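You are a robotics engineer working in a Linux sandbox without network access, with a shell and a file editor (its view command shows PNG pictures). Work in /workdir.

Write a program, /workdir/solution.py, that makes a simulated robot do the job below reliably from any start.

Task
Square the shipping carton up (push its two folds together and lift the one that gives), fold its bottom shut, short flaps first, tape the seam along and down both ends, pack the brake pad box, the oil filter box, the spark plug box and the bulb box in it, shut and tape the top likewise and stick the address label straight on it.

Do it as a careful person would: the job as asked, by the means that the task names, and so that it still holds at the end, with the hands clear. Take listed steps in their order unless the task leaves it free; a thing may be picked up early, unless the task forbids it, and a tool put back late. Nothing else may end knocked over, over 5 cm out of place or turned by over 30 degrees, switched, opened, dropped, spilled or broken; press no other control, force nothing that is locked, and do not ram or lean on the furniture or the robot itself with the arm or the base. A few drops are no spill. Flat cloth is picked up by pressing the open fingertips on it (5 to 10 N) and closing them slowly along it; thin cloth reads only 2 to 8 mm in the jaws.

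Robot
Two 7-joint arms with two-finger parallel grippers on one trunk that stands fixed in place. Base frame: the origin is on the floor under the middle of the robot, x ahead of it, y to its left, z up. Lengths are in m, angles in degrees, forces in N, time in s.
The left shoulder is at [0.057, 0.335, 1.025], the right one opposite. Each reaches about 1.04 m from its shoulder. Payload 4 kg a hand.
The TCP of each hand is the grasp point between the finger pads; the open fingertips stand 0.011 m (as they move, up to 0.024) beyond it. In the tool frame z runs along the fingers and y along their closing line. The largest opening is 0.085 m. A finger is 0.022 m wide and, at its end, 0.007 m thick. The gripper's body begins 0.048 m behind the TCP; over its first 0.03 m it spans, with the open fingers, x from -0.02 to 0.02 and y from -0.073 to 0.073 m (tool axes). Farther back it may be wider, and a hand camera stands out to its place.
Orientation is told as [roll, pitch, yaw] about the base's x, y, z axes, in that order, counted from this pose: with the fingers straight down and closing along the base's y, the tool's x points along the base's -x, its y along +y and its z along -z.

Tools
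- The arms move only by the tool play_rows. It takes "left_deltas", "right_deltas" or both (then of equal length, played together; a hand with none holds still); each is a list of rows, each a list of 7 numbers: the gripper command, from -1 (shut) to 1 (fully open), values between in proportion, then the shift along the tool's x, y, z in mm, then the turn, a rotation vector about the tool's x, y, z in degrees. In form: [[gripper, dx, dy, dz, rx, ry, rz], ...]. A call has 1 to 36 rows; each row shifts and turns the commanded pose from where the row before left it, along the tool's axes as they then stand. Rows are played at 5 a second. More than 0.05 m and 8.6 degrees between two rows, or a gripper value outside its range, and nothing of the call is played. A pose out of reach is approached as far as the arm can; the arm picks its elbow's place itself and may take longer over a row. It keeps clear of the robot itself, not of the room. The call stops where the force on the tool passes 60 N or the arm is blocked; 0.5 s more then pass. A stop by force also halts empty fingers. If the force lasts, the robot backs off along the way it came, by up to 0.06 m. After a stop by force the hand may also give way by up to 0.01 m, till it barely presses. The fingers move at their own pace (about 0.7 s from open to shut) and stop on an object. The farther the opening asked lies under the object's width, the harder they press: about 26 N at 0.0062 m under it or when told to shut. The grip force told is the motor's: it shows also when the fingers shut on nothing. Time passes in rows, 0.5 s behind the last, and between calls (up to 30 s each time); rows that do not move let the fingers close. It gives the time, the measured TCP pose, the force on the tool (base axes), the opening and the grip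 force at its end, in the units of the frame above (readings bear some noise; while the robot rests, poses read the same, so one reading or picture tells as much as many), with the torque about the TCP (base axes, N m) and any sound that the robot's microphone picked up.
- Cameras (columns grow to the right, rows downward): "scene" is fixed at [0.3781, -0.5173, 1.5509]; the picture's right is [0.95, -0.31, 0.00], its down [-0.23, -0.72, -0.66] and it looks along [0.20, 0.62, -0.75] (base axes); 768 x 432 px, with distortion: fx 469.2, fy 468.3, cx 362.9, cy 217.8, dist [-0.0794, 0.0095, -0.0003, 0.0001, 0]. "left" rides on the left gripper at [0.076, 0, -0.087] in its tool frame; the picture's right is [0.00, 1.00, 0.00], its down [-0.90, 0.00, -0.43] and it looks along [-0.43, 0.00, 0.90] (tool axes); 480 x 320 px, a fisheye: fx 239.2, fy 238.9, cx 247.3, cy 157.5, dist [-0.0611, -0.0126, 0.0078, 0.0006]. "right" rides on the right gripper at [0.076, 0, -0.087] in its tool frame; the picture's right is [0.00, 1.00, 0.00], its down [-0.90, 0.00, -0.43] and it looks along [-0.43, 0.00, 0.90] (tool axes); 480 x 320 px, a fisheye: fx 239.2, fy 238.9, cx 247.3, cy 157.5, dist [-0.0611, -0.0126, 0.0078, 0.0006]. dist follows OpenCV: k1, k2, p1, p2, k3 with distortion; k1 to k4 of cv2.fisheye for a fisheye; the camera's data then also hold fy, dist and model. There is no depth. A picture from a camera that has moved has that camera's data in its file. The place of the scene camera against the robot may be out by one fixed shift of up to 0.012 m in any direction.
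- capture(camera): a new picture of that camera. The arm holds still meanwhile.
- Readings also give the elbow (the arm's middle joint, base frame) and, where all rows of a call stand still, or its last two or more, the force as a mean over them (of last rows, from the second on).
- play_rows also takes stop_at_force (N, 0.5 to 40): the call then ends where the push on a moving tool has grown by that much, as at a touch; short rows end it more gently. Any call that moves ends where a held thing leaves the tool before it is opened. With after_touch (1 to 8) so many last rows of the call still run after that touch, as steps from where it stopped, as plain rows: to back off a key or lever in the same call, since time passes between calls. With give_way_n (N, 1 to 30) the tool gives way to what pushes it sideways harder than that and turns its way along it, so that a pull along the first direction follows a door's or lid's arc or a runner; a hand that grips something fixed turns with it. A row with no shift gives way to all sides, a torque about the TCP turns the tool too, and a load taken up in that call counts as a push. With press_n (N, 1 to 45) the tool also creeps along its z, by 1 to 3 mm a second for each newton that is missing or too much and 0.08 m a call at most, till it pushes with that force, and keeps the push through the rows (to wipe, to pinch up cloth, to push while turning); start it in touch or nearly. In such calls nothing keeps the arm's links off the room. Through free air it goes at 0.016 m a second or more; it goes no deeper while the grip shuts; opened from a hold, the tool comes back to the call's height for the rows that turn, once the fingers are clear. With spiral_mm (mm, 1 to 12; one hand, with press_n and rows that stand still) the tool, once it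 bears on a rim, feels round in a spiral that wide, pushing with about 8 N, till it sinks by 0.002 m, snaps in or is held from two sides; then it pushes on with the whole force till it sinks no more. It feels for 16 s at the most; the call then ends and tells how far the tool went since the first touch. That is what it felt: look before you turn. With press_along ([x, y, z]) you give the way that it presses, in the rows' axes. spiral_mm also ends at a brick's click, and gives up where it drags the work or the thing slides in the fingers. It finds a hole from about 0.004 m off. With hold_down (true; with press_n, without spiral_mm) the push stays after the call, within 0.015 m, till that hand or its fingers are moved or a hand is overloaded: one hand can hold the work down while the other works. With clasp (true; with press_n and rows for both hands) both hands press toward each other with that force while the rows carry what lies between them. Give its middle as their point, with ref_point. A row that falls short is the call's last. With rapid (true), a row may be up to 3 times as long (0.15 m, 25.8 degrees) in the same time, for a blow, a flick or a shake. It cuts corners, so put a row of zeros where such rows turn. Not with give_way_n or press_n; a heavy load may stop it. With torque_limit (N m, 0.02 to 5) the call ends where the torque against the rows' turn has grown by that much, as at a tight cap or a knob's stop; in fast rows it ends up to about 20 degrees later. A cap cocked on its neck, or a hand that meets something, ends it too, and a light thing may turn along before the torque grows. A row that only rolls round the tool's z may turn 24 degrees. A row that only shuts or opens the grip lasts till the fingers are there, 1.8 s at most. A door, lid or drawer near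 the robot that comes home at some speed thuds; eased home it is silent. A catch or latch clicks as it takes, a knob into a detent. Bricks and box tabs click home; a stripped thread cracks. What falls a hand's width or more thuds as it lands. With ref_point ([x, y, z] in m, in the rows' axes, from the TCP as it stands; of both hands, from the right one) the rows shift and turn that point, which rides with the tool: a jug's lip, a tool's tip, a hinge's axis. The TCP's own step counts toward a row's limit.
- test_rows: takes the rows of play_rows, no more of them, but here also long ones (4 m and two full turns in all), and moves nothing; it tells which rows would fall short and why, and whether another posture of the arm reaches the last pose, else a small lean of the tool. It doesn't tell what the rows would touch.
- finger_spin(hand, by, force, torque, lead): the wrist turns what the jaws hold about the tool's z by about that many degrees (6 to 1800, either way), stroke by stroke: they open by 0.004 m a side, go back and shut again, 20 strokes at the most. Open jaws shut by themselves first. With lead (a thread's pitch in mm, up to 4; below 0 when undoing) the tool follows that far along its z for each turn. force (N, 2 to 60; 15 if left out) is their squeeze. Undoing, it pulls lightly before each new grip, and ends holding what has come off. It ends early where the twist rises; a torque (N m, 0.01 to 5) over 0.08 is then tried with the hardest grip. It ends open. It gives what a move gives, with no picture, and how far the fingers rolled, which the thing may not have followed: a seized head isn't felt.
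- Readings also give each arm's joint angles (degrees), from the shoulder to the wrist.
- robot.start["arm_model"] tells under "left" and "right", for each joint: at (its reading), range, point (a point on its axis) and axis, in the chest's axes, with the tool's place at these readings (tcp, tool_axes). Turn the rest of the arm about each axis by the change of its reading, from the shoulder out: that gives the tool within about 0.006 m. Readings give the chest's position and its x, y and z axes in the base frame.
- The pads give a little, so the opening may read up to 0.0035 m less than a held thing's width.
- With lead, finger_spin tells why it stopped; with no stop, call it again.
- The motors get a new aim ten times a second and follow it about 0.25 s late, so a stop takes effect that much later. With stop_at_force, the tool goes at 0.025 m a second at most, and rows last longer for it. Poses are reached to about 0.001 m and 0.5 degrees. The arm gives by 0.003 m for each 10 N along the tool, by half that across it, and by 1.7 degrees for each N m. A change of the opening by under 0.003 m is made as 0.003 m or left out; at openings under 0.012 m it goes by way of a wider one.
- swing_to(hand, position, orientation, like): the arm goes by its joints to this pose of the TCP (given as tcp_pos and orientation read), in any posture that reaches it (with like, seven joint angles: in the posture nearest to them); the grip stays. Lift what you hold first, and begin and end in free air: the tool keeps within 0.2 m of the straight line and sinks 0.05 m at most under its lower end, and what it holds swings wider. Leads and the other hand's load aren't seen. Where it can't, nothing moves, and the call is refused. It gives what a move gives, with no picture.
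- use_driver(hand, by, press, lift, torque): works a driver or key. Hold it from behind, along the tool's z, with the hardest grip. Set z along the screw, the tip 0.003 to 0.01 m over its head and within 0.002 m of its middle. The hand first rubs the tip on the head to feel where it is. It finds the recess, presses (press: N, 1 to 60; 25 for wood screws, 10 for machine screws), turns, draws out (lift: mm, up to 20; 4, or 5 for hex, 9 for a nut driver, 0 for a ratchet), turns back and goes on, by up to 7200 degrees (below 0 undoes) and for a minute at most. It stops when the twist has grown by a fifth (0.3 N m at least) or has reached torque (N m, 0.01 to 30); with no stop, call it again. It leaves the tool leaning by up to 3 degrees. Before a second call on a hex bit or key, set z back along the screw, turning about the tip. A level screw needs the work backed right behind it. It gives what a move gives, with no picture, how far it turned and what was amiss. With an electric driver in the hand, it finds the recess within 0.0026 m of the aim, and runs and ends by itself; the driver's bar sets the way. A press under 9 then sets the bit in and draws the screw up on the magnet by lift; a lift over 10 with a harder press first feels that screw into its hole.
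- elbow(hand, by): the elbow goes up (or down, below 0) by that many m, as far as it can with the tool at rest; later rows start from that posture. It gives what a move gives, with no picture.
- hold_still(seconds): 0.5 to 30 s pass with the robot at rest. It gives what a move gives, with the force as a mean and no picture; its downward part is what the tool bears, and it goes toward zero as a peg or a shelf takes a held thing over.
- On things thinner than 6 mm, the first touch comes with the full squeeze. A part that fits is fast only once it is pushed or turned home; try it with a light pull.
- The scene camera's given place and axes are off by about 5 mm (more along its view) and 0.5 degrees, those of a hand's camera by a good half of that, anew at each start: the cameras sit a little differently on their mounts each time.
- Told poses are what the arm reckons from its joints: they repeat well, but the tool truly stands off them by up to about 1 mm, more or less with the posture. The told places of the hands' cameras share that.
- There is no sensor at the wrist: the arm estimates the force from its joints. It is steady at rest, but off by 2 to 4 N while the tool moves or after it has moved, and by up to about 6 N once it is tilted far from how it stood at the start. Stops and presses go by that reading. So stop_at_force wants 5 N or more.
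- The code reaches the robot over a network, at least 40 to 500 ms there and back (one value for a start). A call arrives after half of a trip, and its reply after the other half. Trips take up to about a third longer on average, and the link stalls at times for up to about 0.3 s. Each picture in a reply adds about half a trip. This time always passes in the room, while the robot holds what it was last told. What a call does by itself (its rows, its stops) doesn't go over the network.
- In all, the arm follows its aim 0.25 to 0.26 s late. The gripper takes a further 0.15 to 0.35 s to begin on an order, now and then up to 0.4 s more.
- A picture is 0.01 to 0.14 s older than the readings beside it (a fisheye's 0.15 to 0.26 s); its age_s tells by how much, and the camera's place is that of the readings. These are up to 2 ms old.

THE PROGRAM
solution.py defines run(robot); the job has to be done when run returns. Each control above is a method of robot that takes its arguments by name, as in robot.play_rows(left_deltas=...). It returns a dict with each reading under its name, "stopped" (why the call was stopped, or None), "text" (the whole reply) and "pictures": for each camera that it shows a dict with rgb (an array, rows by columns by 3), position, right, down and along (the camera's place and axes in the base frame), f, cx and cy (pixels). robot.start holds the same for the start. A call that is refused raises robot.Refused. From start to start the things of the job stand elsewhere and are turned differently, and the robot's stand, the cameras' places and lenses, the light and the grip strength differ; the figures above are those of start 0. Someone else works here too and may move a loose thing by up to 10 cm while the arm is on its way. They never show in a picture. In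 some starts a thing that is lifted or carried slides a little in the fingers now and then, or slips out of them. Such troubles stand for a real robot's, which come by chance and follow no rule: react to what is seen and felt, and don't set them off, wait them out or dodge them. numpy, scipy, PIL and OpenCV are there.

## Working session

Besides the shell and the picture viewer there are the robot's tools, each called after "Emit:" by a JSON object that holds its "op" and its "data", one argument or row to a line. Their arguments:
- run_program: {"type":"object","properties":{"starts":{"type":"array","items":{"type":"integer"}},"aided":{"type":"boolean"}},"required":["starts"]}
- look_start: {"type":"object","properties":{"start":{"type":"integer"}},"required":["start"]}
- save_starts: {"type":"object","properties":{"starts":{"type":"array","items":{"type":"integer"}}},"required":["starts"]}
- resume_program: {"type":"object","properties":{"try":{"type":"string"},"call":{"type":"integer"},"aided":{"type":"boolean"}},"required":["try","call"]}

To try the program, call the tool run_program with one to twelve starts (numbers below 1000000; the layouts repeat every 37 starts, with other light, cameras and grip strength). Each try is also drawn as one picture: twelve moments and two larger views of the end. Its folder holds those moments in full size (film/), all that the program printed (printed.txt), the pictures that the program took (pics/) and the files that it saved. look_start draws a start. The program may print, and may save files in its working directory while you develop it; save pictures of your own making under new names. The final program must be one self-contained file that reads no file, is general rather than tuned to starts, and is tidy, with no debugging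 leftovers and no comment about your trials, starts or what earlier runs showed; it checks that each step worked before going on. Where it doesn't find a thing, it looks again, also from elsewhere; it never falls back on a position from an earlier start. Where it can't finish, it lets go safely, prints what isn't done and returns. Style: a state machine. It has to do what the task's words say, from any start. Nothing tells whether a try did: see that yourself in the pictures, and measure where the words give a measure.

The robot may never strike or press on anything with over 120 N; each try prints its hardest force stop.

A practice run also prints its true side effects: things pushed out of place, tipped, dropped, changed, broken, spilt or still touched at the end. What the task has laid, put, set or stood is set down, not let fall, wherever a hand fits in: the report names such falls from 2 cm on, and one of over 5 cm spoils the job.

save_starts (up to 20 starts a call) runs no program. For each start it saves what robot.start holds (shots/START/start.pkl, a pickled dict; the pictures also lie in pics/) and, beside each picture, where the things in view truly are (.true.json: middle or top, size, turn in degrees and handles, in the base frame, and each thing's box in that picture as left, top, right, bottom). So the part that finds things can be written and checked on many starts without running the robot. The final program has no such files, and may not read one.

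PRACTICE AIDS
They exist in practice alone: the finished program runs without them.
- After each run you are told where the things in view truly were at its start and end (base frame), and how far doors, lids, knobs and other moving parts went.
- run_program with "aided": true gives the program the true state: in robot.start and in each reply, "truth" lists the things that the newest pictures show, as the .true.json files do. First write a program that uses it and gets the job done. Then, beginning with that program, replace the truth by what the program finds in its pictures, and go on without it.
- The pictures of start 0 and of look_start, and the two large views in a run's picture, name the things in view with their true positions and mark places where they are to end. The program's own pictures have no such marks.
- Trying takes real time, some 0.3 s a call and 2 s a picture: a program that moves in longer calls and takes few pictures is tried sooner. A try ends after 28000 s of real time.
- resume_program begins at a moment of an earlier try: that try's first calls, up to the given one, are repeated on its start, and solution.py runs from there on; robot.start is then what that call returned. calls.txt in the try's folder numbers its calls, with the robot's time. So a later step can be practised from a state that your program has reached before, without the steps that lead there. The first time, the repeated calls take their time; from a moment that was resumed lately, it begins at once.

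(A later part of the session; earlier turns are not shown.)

```bash
cd /workdir && cat src/base.py src/kin.py src/arms.py src/paths.py
```

```text
"""Squares up, folds, tapes, packs, shuts and labels a shipping carton with two arms.

The job is a state machine (class Job). Each state looks, acts, checks what it did and names the next state.
Lengths are in metres and angles in degrees.
"""
import re
from collections import Counter
from contextlib import suppress
from functools import partial
from itertools import product

import cv2
import numpy as np
from scipy.ndimage import map_coordinates
from scipy.optimize import least_squares
from scipy.spatial.transform import Rotation as Rot

X, Y, Z = np.eye(3)
SIDE = {'left': 1, 'right': -1}
TABLE = 0.740
OPEN = 0.085
MAX_STRAIN = 10
MAX_VISITS = 12  # how often a state is begun before the job is given up

# The carton's frame lies in the middle of its walls: x across the seam, y along it, z up.
BOARD = 0.0035
HALF_WIDTH, HALF_LENGTH = 0.0785, 0.1135
FLAP = 0.076
LONG_HINGE, SHORT_HINGE = 0.0483, 0.0445
LID = 0.050
OPEN_END = LONG_HINGE + FLAP

BOXES = {  # colour and size
    'brake pad box': ('red', (0.090, 0.052, 0.030)),
    'oil filter box': ('yellow', (0.052, 0.052, 0.048)),
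    'spark plug box': ('blue', (0.085, 0.026, 0.026)),
    'bulb box': ('green', (0.070, 0.042, 0.038)),
}
SLOTS = {  # by which long wall each box is packed and where along it, so that the fingers fit in any order
    'brake pad box': (1, 0.057), 'oil filter box': (-1, -0.016), 'spark plug box': (-1, 0.059), 'bulb box': (1, -0.066),
}
LABEL = (0.160, 0.072)
FEEDER = (0.118, 0.120, 0.075)
HANDLE, ROLLER = (0.022, 0.030), 0.012  # the tape gun: its handle's width and height, and its roller's radius


class Trouble(Exception):
    """A step did not go as it should."""


# ---------------------------------------------------------------- geometry

def vec(*values):
    return np.array(values, float)


def unit(v):
    return np.asarray(v, float) / np.linalg.norm(v)


def sind(angle):
    return np.sin(np.radians(angle))


def cosd(angle):
    return np.cos(np.radians(angle))


def wrap(angle, period=360):
    return (np.asarray(angle) + period / 2) % period - period / 2


def skew(a):
    return np.array([[0, -a[2], a[1]], [a[2], 0, -a[0]], [-a[1], a[0], 0]])


def turn(axis, angle):
    return cv2.Rodrigues(unit(axis) * np.radians(angle))[0]


def rotvec(R):
    return cv2.Rodrigues(R)[0].ravel()


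def axes(z, x):
    """The orientation with this z axis and its x axis as near to x as can be."""
    z = unit(z)
    x = unit(x - z * (z @ x))
    return np.column_stack([x, np.cross(z, x), z])


FINGERS_DOWN = axes(-Z, -X)


class Pose:
    """A place and an orientation; for a hand also its opening w (None: as it is)."""

    def __init__(self, p, R=np.eye(3), w=None):
        self.p, self.R, self.w = np.array(p, float), np.array(R, float), w

    def __matmul__(self, other):
        if isinstance(other, Pose):
            return Pose(self.p + self.R @ other.p, self.R @ other.R, other.w)
        return self.p + np.asarray(other, float) @ self.R.T

    def __add__(self, shift):
        return Pose(self.p + shift, self.R, self.w)

    @property
    def yaw(self):
        return np.degrees(np.arctan2(self.R[1, 0], self.R[0, 0]))

    def inv(self):
        return Pose(-self.R.T @ self.p, self.R.T)

    def back(self, distance):
        return self + -distance * self.R[:, 2]

    def at_height(self, z):
        return Pose([*self.p[:2], z], self.R, self.w)

    def jaws(self, w):
        return Pose(self.p, self.R, w)

    def turned(self, axis, angle):
        return Pose(self.p, turn(axis, angle) @ self.R, self.w)


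def level(x, y, z, yaw=0.0):
    return Pose([x, y, z], turn(Z, yaw))


def steps(a, b, shift, angle):
    """How many steps of at most this shift and angle lead from pose a to pose b."""
    turned = np.degrees(np.linalg.norm(rotvec(a.R.T @ b.R)))
    return max(1, int(np.ceil(max(np.linalg.norm(b.p - a.p) / shift, turned / angle) - 1e-6)))


def between(a, b, n):
    """n evenly spaced poses after a, ending at b."""
    whole, w = rotvec(a.R.T @ b.R), a.w if b.w is None else b.w
    return [Pose(a.p + (b.p - a.p) * k / n, a.R @ cv2.Rodrigues(whole * k / n)[0], w) for k in range(1, n + 1)]


# ---------------------------------------------------------------- the hand

CAMERA = Pose([0.076, 0, -0.087], axes([-0.43, 0, 0.903], Y))


def tip_reach(w):
    """How far the fingertips stand beyond the TCP at opening w."""
    return 0.024 - 0.057 * (1 - np.sqrt(1 - ((w / 2 - 0.006) / 0.057) ** 2))


def tip_at(point, R, w, x=0.0, y=0.0):
    """The hand's pose that puts the spot (x, y) of the fingertips' end plane at the point."""
    return Pose(point - R @ vec(x, y, tip_reach(w)), R, w)


def touching(point, normal, R, w):
    """The hand's pose in which the fingertips just touch, at the point, a face with this outward normal."""
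    x, y, _ = -np.clip(R.T @ normal * 20, -1, 1)
    return tip_at(point, R, w, 0.011 * x, (w / 2 + 0.007) * y)


def looking(eye, target, down=-X):
    """The pose of the open hand whose camera looks from the eye at the target."""
    along = np.subtract(target, eye)
    return (Pose(eye, axes(along, np.cross(down, along))) @ CAMERA.inv()).jaws(OPEN)


# ---------------------------------------------------------------- the arms

class Kin:
    """Kinematics of one arm, to foresee the postures that a path leads through."""

    def __init__(self, start, hand):
        model = start['arm_model'][hand]
        origin, chest = np.array(start['chest position']), np.array(start['chest axes'])
        self.side = SIDE[hand]
        self.elbow_limit = 0.4  # a wall stands close on the left
        self.obstacles = []
        self.at = np.array(model['at'])
        self.lo, self.hi = np.array(model['range']).T
        self.points = np.array(model['point']) @ chest + origin
        self.axes = np.array([unit(a) for a in model['axis']]) @ chest
        self.tool = Pose(model['tcp'] @ chest + origin, Rot.from_matrix((model['tool_axes'] @ chest).T).as_matrix())
        self.K = np.array([skew(a) for a in self.axes])
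        self.K2 = self.K @ self.K

    def fk(self, q):
        """The tool's pose, and a point and the axis of each joint."""
        R, t, points, axes_ = np.eye(3), np.zeros(3), np.empty((7, 3)), np.empty((7, 3))
        d = np.radians(np.asarray(q) - self.at)[:, None, None]
        for i, T in enumerate(np.eye(3) + np.sin(d) * self.K + (1 - np.cos(d)) * self.K2):
            points[i], axes_[i] = R @ self.points[i] + t, R @ self.axes[i]
            R = R @ T
            t = points[i] - R @ self.points[i]
        return Pose(t, R) @ self.tool, points, axes_

    def ik(self, goal, q, fixed=()):
        """The posture nearest to q that reaches the goal, joint limits aside; None if there is none."""
        q = np.array(q, float)
        for _ in range(40):
            tool, points, axes_ = self.fk(q)
            miss = np.r_[goal.p - tool.p, 0.3 * rotvec(goal.R @ tool.R.T)]
            if np.linalg.norm(miss) < 5e-4:
                return q
            J = np.vstack([np.cross(axes_, tool.p - points).T, 0.3 * axes_.T])
            J[:, list(fixed)] = 0
            dq = np.degrees(J.T @ np.linalg.solve(J @ J.T + 1e-4 * np.eye(6), miss))
            q += dq * min(1, 25 / max(1e-9, abs(dq).max()))
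        return None

    def trace(self, q, poses):
        """The postures along the straight legs through the poses; None if the arm can't follow."""
        a, out = self.fk(q)[0], [np.array(q, float)]
        for b in poses:
            for c in between(a, b, steps(a, b, 0.04, 8)):
                out.append(self.ik(c, out[-1]))
                if out[-1] is None:
                    return None
            a = b
        return out

    def gaps(self, joints):
        """The room between the elbow and the wall, and between the forearm and the trunk or an obstacle."""
        forearm = np.linspace(joints[3], joints[5], 12)
        trunk = np.minimum(forearm[:, 2:], 1.2) * Z
        room = min(np.linalg.norm(forearm - trunk, axis=1).min() - 0.105, clearance(forearm, self.obstacles) - 0.04)
        return vec(self.elbow_limit - joints[3, 1], room)

    def strain(self, qs):
        """How awkward the worst of these postures is; from MAX_STRAIN on it is not to be taken."""
        if qs is None:
            return np.inf
        worst = 0
        for q in qs:
            joints = self.fk(q)[1]
            ahead, out, high = joints[3] * vec(1, self.side, 1)
            room = np.minimum(q - self.lo, self.hi - q)
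            cost = np.sum(np.maximum(0, 12 - room) ** 2) / 10 + (q[2] / 70) ** 2 + (q[4] / 130) ** 4
            cost += max(0, 0.2 - out) * 10 + max(0, 1.05 - high) * 60 + max(0, -ahead) * 50
            cost += 13 * np.sum(np.maximum(0, 1 - self.gaps(joints) / (0.07, 0.035)) ** 2)
            cost += sum(5 * np.exp(-(bend / 22) ** 2 - (cosd(twist) / 0.4) ** 2)  # singular shoulder or wrist
                        for bend, twist in (q[[1, 2]], q[[5, 4]]))
            worst = max(worst, cost)
        return worst

    def can_follow(self, q, poses):
        """Whether the poses are in reach without the arm closing in on the wall or the trunk."""
        gaps = [self.gaps(self.fk(posture)[1]) for posture in self.trace(q, poses) or []]
        return bool(gaps) and np.all(np.min(gaps, 0) > np.minimum(0, gaps[0] - 0.005))

    def postures(self, pose):
        """Postures that reach the pose: the elbow at many places, the wrist either way over."""
        d = pose.p - 0.31 * pose.R[:, 2] - self.points[1]
        seeds = ([-self.side * np.degrees(np.arctan2(d[1], d[0])), 45, 0, 85, a, b, 0]
                 for b in (60, -60) for a in (0, 70, -70))
        middle = next((q for q in (self.ik(pose, s, [2]) for s in seeds) if q is not None), None)
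        found = []
        for sweep in (range(0, 121, 10), range(-10, -121, -10)):
            q = middle
            for j3 in sweep:
                if q is None or (q := self.ik(pose, np.r_[q[:2], j3, q[3:]], [2])) is None:
                    break
                found += [wrap(q), wrap(q * [1, 1, 1, 1, 1, -1, 1] + [0, 0, 0, 0, 180, 0, 180])]
        return [q for q in found if self.strain([q]) < MAX_STRAIN]

    def best_postures(self, path, now):
        """(strain, posture) at the path's start, those first that are near and follow it easily."""
        ranked = []
        def price(strain, q): return strain + abs(q - now).max() / 150
        for q in sorted(self.postures(path[0]), key=lambda q: price(self.strain([q]), q)):
            if len(ranked) > 3 and price(self.strain([q]), q) > price(*ranked[0]):
                break
            strain = self.strain(self.trace(q, path[1:]))
            if strain < MAX_STRAIN:
                ranked = sorted(ranked + [(strain, q)], key=lambda r: price(*r))
        return ranked


class Arms:
    """Moves the two hands along paths of poses."""

    def __init__(self, robot):
        self.robot, self.reply = robot, robot.start
        self.kin = {hand: Kin(robot.start, hand) for hand in SIDE}
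        self.aim = {hand: self.pose(hand) for hand in SIDE}
        self.holding, self.taken_at = {}, {}

    def pose(self, hand):
        R = Rot.from_euler('xyz', self.reply[hand + '_orientation'], degrees=True).as_matrix() @ FINGERS_DOWN
        return Pose(self.reply[hand + '_tcp_pos'], R, min(OPEN, self.reply[hand + '_gripper_width']))

    def joints(self, hand):
        return vec(*self.reply[hand + '_joint angles'])

    def take(self, reply):
        """Notes a reply; returns why the call fell short, if it did."""
        self.reply = reply
        unreached = re.search('.*out of reach.*', reply['text'])
        why = reply['stopped'] or unreached and unreached[0]
        if why:
            self.aim = {hand: self.pose(hand).jaws(aim.w) for hand, aim in self.aim.items()}
            for hand in self.holding:
                empty = reply[hand + '_gripper_width'] < 0.012 or reply[hand + '_grasp_force'] < 4
                if 'left the tool' in why and hand + ' hand' in why and empty:
                    raise Trouble(f'the {self.holding.pop(hand)} slipped out of the fingers')
        return why

    def strain(self, hand, path):
        """How awkward the arm gets if it follows the path from where it is."""
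        postures = self.kin[hand].trace(self.joints(hand), path)
        return self.kin[hand].strain(postures and postures[1:])

    def best_way(self, hand, ways):
        """Of ways, each (merit, path, ...), the best one that the arm can follow with ease; None if there is none."""
        for _, path, *more in sorted(ways, key=lambda way: -way[0]):
            if any(strain < 5 for strain, _ in self.kin[hand].best_postures(path, self.joints(hand))):
                return path, *more
        return None

    def move(self, speed=0.2, spin=40, wait=0, touch=None, **paths):
        """Leads the hands through their poses, in step. With touch, ends at that force and tells if it did."""
        paths = {hand: [path] if isinstance(path, Pose) else path for hand, path in paths.items()}
        for hand, path in paths.items():
            if not self.kin[hand].can_follow(self.joints(hand), path):
                raise Trouble(f'the {hand} arm cannot follow its path')
        rows = {hand: [self.aim[hand]] for hand in paths}
        for i in range(max(map(len, paths.values()))):
            legs = {hand: (rows[hand][-1], path[min(i, len(path) - 1)]) for hand, path in paths.items()}
            n = max(steps(a, b, speed / 5, spin / 5) for a, b in legs.values())
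            for hand, (a, b) in legs.items():
                rows[hand] += between(a, b, n)
        return self.play({hand: poses[1:] + poses[-1:] * round(5 * wait) for hand, poses in rows.items()}, touch)

    def play(self, rows, touch):
        """Plays one pose a row, in as many calls as that takes."""
        def delta(a, b):
            step = a.inv() @ b
            return np.r_[np.clip(2 * b.w / OPEN - 1, -1, 1), 1000 * step.p, np.degrees(rotvec(step.R))].tolist()

        while all(rows.values()):
            call = {hand + '_deltas': [delta(a, b) for a, b in zip([self.aim[hand]] + poses, poses[:36])]
                    for hand, poses in rows.items()}
            try:
                reply = self.robot.play_rows(**call, **({'stop_at_force': touch} if touch else {}))
            except self.robot.Refused as refusal:
                raise Trouble(refusal) from None
            row = re.search(r'row (\d+)', reply['stopped'] or '')
            done = int(row[1]) if row else 36
            self.aim.update({hand: poses[:done][-1] for hand, poses in rows.items()})
            rows, aim = {hand: poses[done:] for hand, poses in rows.items()}, self.aim
            why = self.take(reply)
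            if why and 'left the tool' in why:  # a thing has merely shifted under the fingers
                rows = rows if all(rows.values()) else {hand: [aim[hand]] for hand in rows}
                count = max(map(len, rows.values()))
                rows = {hand: between(self.aim[hand], aim[hand], 3) + rows.get(hand, [aim[hand]] * count)
                        for hand in SIDE}
            elif why and touch and reply['stopped']:
                return True
            elif why:
                raise Trouble(why)
        return False

    def swing(self, hand, posture, splits=2):
        """Takes the arm to a posture by its joints, in stages if it must."""
        pose = self.kin[hand].fk(posture)[0]
        angles = Rot.from_matrix(pose.R @ FINGERS_DOWN.T).as_euler('xyz', degrees=True)
        try:
            reply = self.robot.swing_to(hand=hand, position=pose.p.tolist(), orientation=angles.tolist(),
                                        like=posture.tolist())
        except self.robot.Refused:
            halfway = (posture + self.joints(hand)) / 2
            return splits > 0 and self.swing(hand, halfway, splits - 1) and self.swing(hand, posture, splits - 1)
        self.aim[hand] = pose.jaws(self.aim[hand].w)
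        if why := self.take(reply):
            raise Trouble(why)
        return True

    def reach(self, wait=0, **paths):
        """Brings the hands through free air to the start of their paths, in postures fit for the rest."""
        paths = {hand: [path] if isinstance(path, Pose) else path for hand, path in paths.items()}
        starts = {hand: path[0] for hand, path in paths.items()}
        for hand, path in paths.items():
            self.ease(hand, path, 2.5)
        self.move(wait=wait, **starts)
        for hand, path in paths.items():
            if self.ease(hand, path, 5):
                self.move(wait=wait, **starts)

    def ease(self, hand, path, bearable):
        """Swings the arm to another posture if it follows the path with less strain from there; tells if it did.

        A swing bulges out, so it takes place well away from the wall.
        """
        kin, direct = self.kin[hand], self.strain(hand, path)
        if direct > bearable:
            here, there = (pose + min(0, kin.elbow_limit - 0.1 - pose.p[1]) * Y for pose in (self.aim[hand], path[0]))
            better = [q for strain, q in kin.best_postures([there, *path], self.joints(hand)) if strain + 1.5 < direct]
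            if better and here.p[1] < self.aim[hand].p[1]:
                self.move(**{hand: here})
            if any(self.swing(hand, posture) for posture in better):
                return True
        if direct > MAX_STRAIN:
            raise Trouble(f"the work is out of the {hand} arm's reach")
        return False

    def grasp(self, hand, name, w, width, play=0.005):
        """Closes the fingers to the opening w and makes sure that they hold something of this width."""
        self.move(wait=0.8, **{hand: self.aim[hand].jaws(w)})
        if abs(self.pose(hand).w - width) > play or self.reply[hand + '_grasp_force'] < 4:
            self.move(wait=0.4, **{hand: self.aim[hand].jaws(self.pose(hand).w + 0.012)})
            raise Trouble(f'the fingers missed the {name}')
        self.holding[hand], self.taken_at[hand] = name, self.aim[hand]

    def release(self, hand, w):
        del self.holding[hand]
        self.move(wait=0.4, **{hand: self.aim[hand].jaws(w)})

    def pause(self, seconds):
        self.take(self.robot.hold_still(seconds=seconds))


# ---------------------------------------------------------------- the hands' poses for each step

def leaning(x, y, camera=X):
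    """Fingers that point down, tipped by these angles toward x and y."""
    return axes([sind(x) / cosd(x), sind(y) / cosd(y), -1], camera)


def descent(hand):
    return [hand.back(0.08).at_height(0.98), hand.back(0.08), hand]


def surveying(side, middle, turned):
    """A hand high over its half of the table, the camera upright or turned a quarter."""
    eye = vec(middle[0] + 0.1 - turned * (middle[0] - 0.42), middle[1] + 0.27 * side, TABLE + 0.41)
    return looking(eye, middle + (vec(-0.02, 0.14 * side, 0) if turned else vec(0.03, 0.2 * side, 0)),
                   -side * Y if turned else -X)


def viewing(side, middle):
    """A hand that looks down from its own side at the carton, whose middle is given."""
    half_height = middle[2] - TABLE
    return looking(middle + vec(-0.02, 0.2 * side, max(half_height + 0.25, 0.36)), middle - 0.03 * X)


def facing_end(side):
    """A hand that looks at an end wall."""
    return looking(vec(0, side * (HALF_LENGTH + 0.14), 0.15), vec(0, side * HALF_LENGTH, 0))


def on_flat(side, z):
    """Fingertips over one half of the flat carton."""
    return tip_at(vec(0, 0.115 * side, z), leaning(0, -6 * side), 0.05)


def fold_places(shear):
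    """Where the left and the right fold are to be, in the flat carton's frame, once it is open by this angle."""
    left = vec(0, np.interp(shear, [10, 60], [0.185, 0.095]), BOARD)
    return left, left + vec(0, -0.22 - 0.15 * cosd(shear), 0.15 * sind(shear))


def on_fold(side, shear, gap=0.0):
    """A hand that pushes its fold toward the other one, along the carton's diagonal."""
    left, right = fold_places(shear)
    bite = np.interp(shear, [2, 6, 15, 40, 80], [0.008, 0.014, 0.013, 0.007, 0.002]) - gap
    push = bite * unit(left - right) - BOARD * sind(shear) * Y
    if side > 0:
        lean = np.interp(shear, [40, 90], [5, 33])
        return tip_at(vec(0, (left - push)[1], 0.0016 + 0.022 * sind(lean)), leaning(0, -lean, Y), 0.05, x=-0.011)
    return tip_at(right + push - np.interp(shear, [50, 85], [0, 0.005]) * Z, leaning(0, 20), 0.03, y=0.015)


def on_roof(shear, dip, w=0.06):
    """The right hand on the upper wall of the opened carton."""
    return tip_at(fold_places(shear)[1] + vec(0, 0.026, BOARD - dip), leaning(0, 20), w, y=-w / 2)


def middle_height(roll):
    """The height of the carton's middle as it rolls on the table: 0 is upright, 90 lying, 180 bottom up."""
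    return TABLE + HALF_WIDTH * abs(sind(roll)) + max(LID * cosd(roll), -OPEN_END * cosd(roll))


def clasping(side, camera, tilt, gap):
    """A nearly level hand on an end wall, its camera turned from straight up, its wrist tilted toward the camera."""
    up = turn(Y, camera) @ Z
    R = axes(-side * cosd(tilt) * Y - sind(tilt) * up, up)
    return touching(side * (HALF_LENGTH + gap) * Y, side * Y, R, 0.05)


def steering(carton, side, gap):
    """A hand that comes slanting down on an end wall, from its own side however the carton is turned."""
    out = side * carton.R[:, 1]
    return touching(carton.p + (HALF_LENGTH + gap) * out + 0.012 * Z, out, leaning(10, -45 * side, -out), 0.05)


def on_flap(out, angle, radius, R, dip=0.004, aside=0.0, w=0.002):
    """Fingertips on the upper flap of the wall that faces out, so far from its hinge and aside from its middle."""
    hinge = out * (vec(HALF_WIDTH, HALF_LENGTH, 0) - BOARD) + (LONG_HINGE if out[0] else SHORT_HINGE) * Z
    rise, normal = cosd(angle) * Z - sind(angle) * out, sind(angle) * Z + cosd(angle) * out
    return touching(hinge + radius * rise + (BOARD - dip) * normal + aside * (Y if out[0] else X), normal, R, w)


def on_short_flap(side, angle, dip=0.004):
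    """The right hand ends near its hinge and leaning away, which leaves the middle to the left hand."""
    radius, lean = (np.interp(angle, [40, 100], ends) for ends in
                    (([0.055, 0.055], [25, 15]) if side > 0 else ([0.055, 0.03], [25, 50])))
    return on_flap(side * Y, angle, radius, leaning(12, -side * lean), dip, -0.025)


def on_both_short_flaps(w):
    """The left hand, its outer finger staying on the left flap while the inner one opens onto the right flap."""
    return tip_at(vec(-0.025, 0.042, SHORT_HINGE - 0.018), leaning(12, -13), w, y=-w / 2)


def on_long_flap(side, angle, dip=0.004):
    """The left hand takes the near long flap, the right hand the far one."""
    radius = np.interp(angle, [0, 35], [0.066, 0.047])
    return on_flap(-side * X, angle, radius, leaning(16, -32 * side), dip, -0.025 if side > 0 else -0.07)


def astride_seam(z, w):
    """The left hand with a finger on each long flap, at the end that the tape reaches last."""
    return tip_at(vec(0, 0.085, LID + z), leaning(0, -25, -Y), w, x=-0.011)


def beside_seam(z):
    """The left hand on the far long flap, out of the tape gun's way."""
    return touching(vec(0.066, 0.06, LID + z), Z, leaning(-24, -19), 0.002)


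def behind_gun(z):
    """The left hand in the middle of the lid, where the carton cannot spin round it."""
    return touching(vec(0.02, -0.005, LID + z), Z, leaning(-19, -22), 0.002)


GUN_GRIP = Pose([-0.1825, 0.0335, 0], leaning(30, 0), 0)
GUN_HEIGHT = TABLE + 0.029
GUN_PARTS = [(Pose([0, 0, 0]), (0.024, 0.024, 0.058)), (Pose([-0.147, 0.0335, 0]), (0.294, *HANDLE)),
             (Pose([-0.126, 0.044, -0.0285]), (0.112, 0.06, 0.001)),
             *((level(-0.103, 0.0605, 0, yaw), (0.102, 0.04, 0.058)) for yaw in (0, 45, 90, 135))]
# How the gun can rest, as its roll about the handle and its slope; and how it is set down to tip onto the next side.
ON_BACK, ON_EDGE, ON_NOSE, ON_FACE = (0, 0), (-90, 21), (-90, -50), (-180, 3)
RIGHTING = {ON_FACE: (-105, 20), ON_EDGE: (-40, 16), ON_NOSE: (-40, 16), ON_BACK: ON_BACK}


def gun_body(gun, parts=slice(None)):
    return np.concatenate([gun @ part @ cuboid(size) for part, size in GUN_PARTS[parts]])


def resting(place, rest):
    """The gun on the table, turned about its grip from how it lies on its back at this place."""
    roll, slope = rest
    gun = place @ Pose(GUN_GRIP.p, turn(Y, -slope) @ turn(X, roll)) @ Pose(-GUN_GRIP.p)
    return gun + (TABLE - gun_body(gun)[..., 2].min()) * Z


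def low_way(start, end, grip):
    """The hand's way between two poses that keeps the gun close over the table, from where it cannot fall far."""
    return [hand + (TABLE + 0.04 - gun_body(hand @ grip.inv())[..., 2].min()) * Z
            for hand in (start, *between(start, end, 8))]


def gun_grips(place, rest):
    """Grips on the handle of a fallen gun, as near to its weight as the hand has room for, each as (merit, grip)."""
    gun = resting(place, rest)
    closing = np.concatenate([hand_points(w) for w in (0.025, 0.037, 0.049, 0.06)])
    for lean, aslant, camera in product((45, 30, 10, -10, -25, -45), (0, 28, -28), (X, -X)):
        for back in np.arange(0, 0.065, 0.005):
            hand = Pose(gun @ (GUN_GRIP.p - back * X), place.R @ turn(X, aslant) @ leaning(lean, 0, camera), 0)
            grip = gun.inv() @ (hand + max(0, TABLE + 0.006 - (hand @ closing)[:, 2].min()) * Z)
            if clearance(grip @ hand_points(0.06), GUN_PARTS) > 0 and clearance(grip @ closing, GUN_PARTS[2:]) > 0.004:
                yield -5 * back - abs(aslant) / 40, grip
                break


def gun_moves(place, rest, home, blocks):
    """The ways to bring a fallen gun home, or nearer to how it lay there, each as (merit, path, its parts)."""
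    yaw = home.yaw if rest == ON_BACK else -10  # so turned, the arm can roll it
    for (merit, grip), share, detour in product(gun_grips(place, rest), (1, 0.6, 0.3, 0), (0, 0.1)):
        goal = home.turned(Z, yaw + (1 - share) * wrap(place.yaw - yaw) - home.yaw)
        if rest != ON_BACK or share < 1:
            goal += (home.R - goal.R) @ grip.p - 0.045 * X
        start, end = resting(place, rest) @ grip, resting(goal, RIGHTING[rest] if share == 1 else rest) @ grip
        openings = [w for w in (0.05, 0.06, 0.07, OPEN) if (end @ hand_points(w))[:, 2].min() > TABLE]
        if not openings:
            continue
        way = [hand + -detour * sind(22.5 * i) * Y for i, hand in enumerate(low_way(start, end, grip))]
        room = [clearance(hand @ hand_points(0.06), blocks) for hand in descent(start)] * 4
        room += [clearance(borders(gun_body(hand @ grip.inv())), blocks) for hand in way]
        merit += share + (share == 1) + 10 * np.minimum(room, 0.02).sum() - detour / 2 + 5 * max(openings)
        yield merit, [*descent(start), *way, *descent(end)[::-1]], start, way, end.jaws(max(openings))


def by_roller(grip, seen):
    """The grip, shifted so that it has the roller where the grip seen has it."""
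    return Pose(grip.R @ seen.R.T @ seen.p, grip.R, 0)


def gun_at(y, z, lean):
    """The gun with its roller in the seam's plane, so far over the lid, and its handle leaning ahead."""
    return Pose([0, y, LID + z], turn(X, -lean) @ axes(-X, -Z))


def gun_on(y, z, lean, normal):
    """The gun with its roller pressed on a face. Arm and wrist give way, so it is led deeper by as much."""
    gun = gun_at(y, z, lean) + ROLLER * normal
    lever, force = gun.R @ GUN_GRIP.p, -TAPE_FORCE * normal
    return gun + 0.0005 * force + 0.044 * np.cross(np.cross(lever, force), lever)


# The gun's way round the carton, as (y, z, lean).
TAPE_FORCE = 8
TAPE_APPROACH = [(-0.19, -0.048, 0), (-0.14, -0.06, -30)]
FIRST_END = [(-HALF_LENGTH, -0.062, -30), (-HALF_LENGTH, -0.03, -28), (-HALF_LENGTH, -0.005, -25)]
FIRST_CORNER = [(-0.112, 0.013, -20), (-0.101, 0.014, -12)]
SEAM_START = [(-0.097, 0, -10), (-0.05, 0, 5)]
SEAM_REST = [(-0.05, 0, 5), (0.01, 0, 18), (0.06, 0, 33), (0.108, 0, 50)]
LAST_CORNER = [(0.124, 0.008, 54), (0.128, -0.006, 54)]
LAST_END = [(HALF_LENGTH, -0.011, 54), (HALF_LENGTH, -0.03, 54), (HALF_LENGTH, -0.062, 54)]
TAPE_CUT = [(0.14, -0.062, 50), (0.21, -0.045, 30), (0.17, 0.065, 45)]
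TAPE_RETURN = [(0.11, 0.068, 50), (0.03, 0.068, 30), (-0.05, 0.068, 5), (-0.19, 0.068, 0)]
TAPE_WAY = TAPE_APPROACH + FIRST_END + SEAM_START + SEAM_REST + LAST_END + TAPE_CUT + TAPE_RETURN

PINCH_DEPTH = 0.013


def pinching(pitch, skewed, w, depth=PINCH_DEPTH):
    """The left hand on the label's end, skewed to its length; the frame lies at that end, x along the label."""
    return tip_at(depth * X, turn(Y, pitch) @ turn(Z, skewed) @ axes(X, -Y), w)


def laying_label(angle, skewed):
    """The held end of the label comes down on an arc round the place of its free end."""
    end = vec(HALF_WIDTH / 2, 0.145 * cosd(angle) - LABEL[0] / 2, LID + 0.002 + 0.145 * sind(angle))
    pitch = np.interp(angle, [4, 45], [25, 12])
    return Pose(end + 0.011 * sind(pitch) * abs(sind(skewed)) * Z, turn(Z, -90)) @ pinching(pitch, skewed, 0, 0)


def dabbing(y, z):
    """The right hand's fingertips over the label."""
    return touching(vec(HALF_WIDTH / 2, y, LID + z), Z, leaning(0, 25, Y), 0.035)
```

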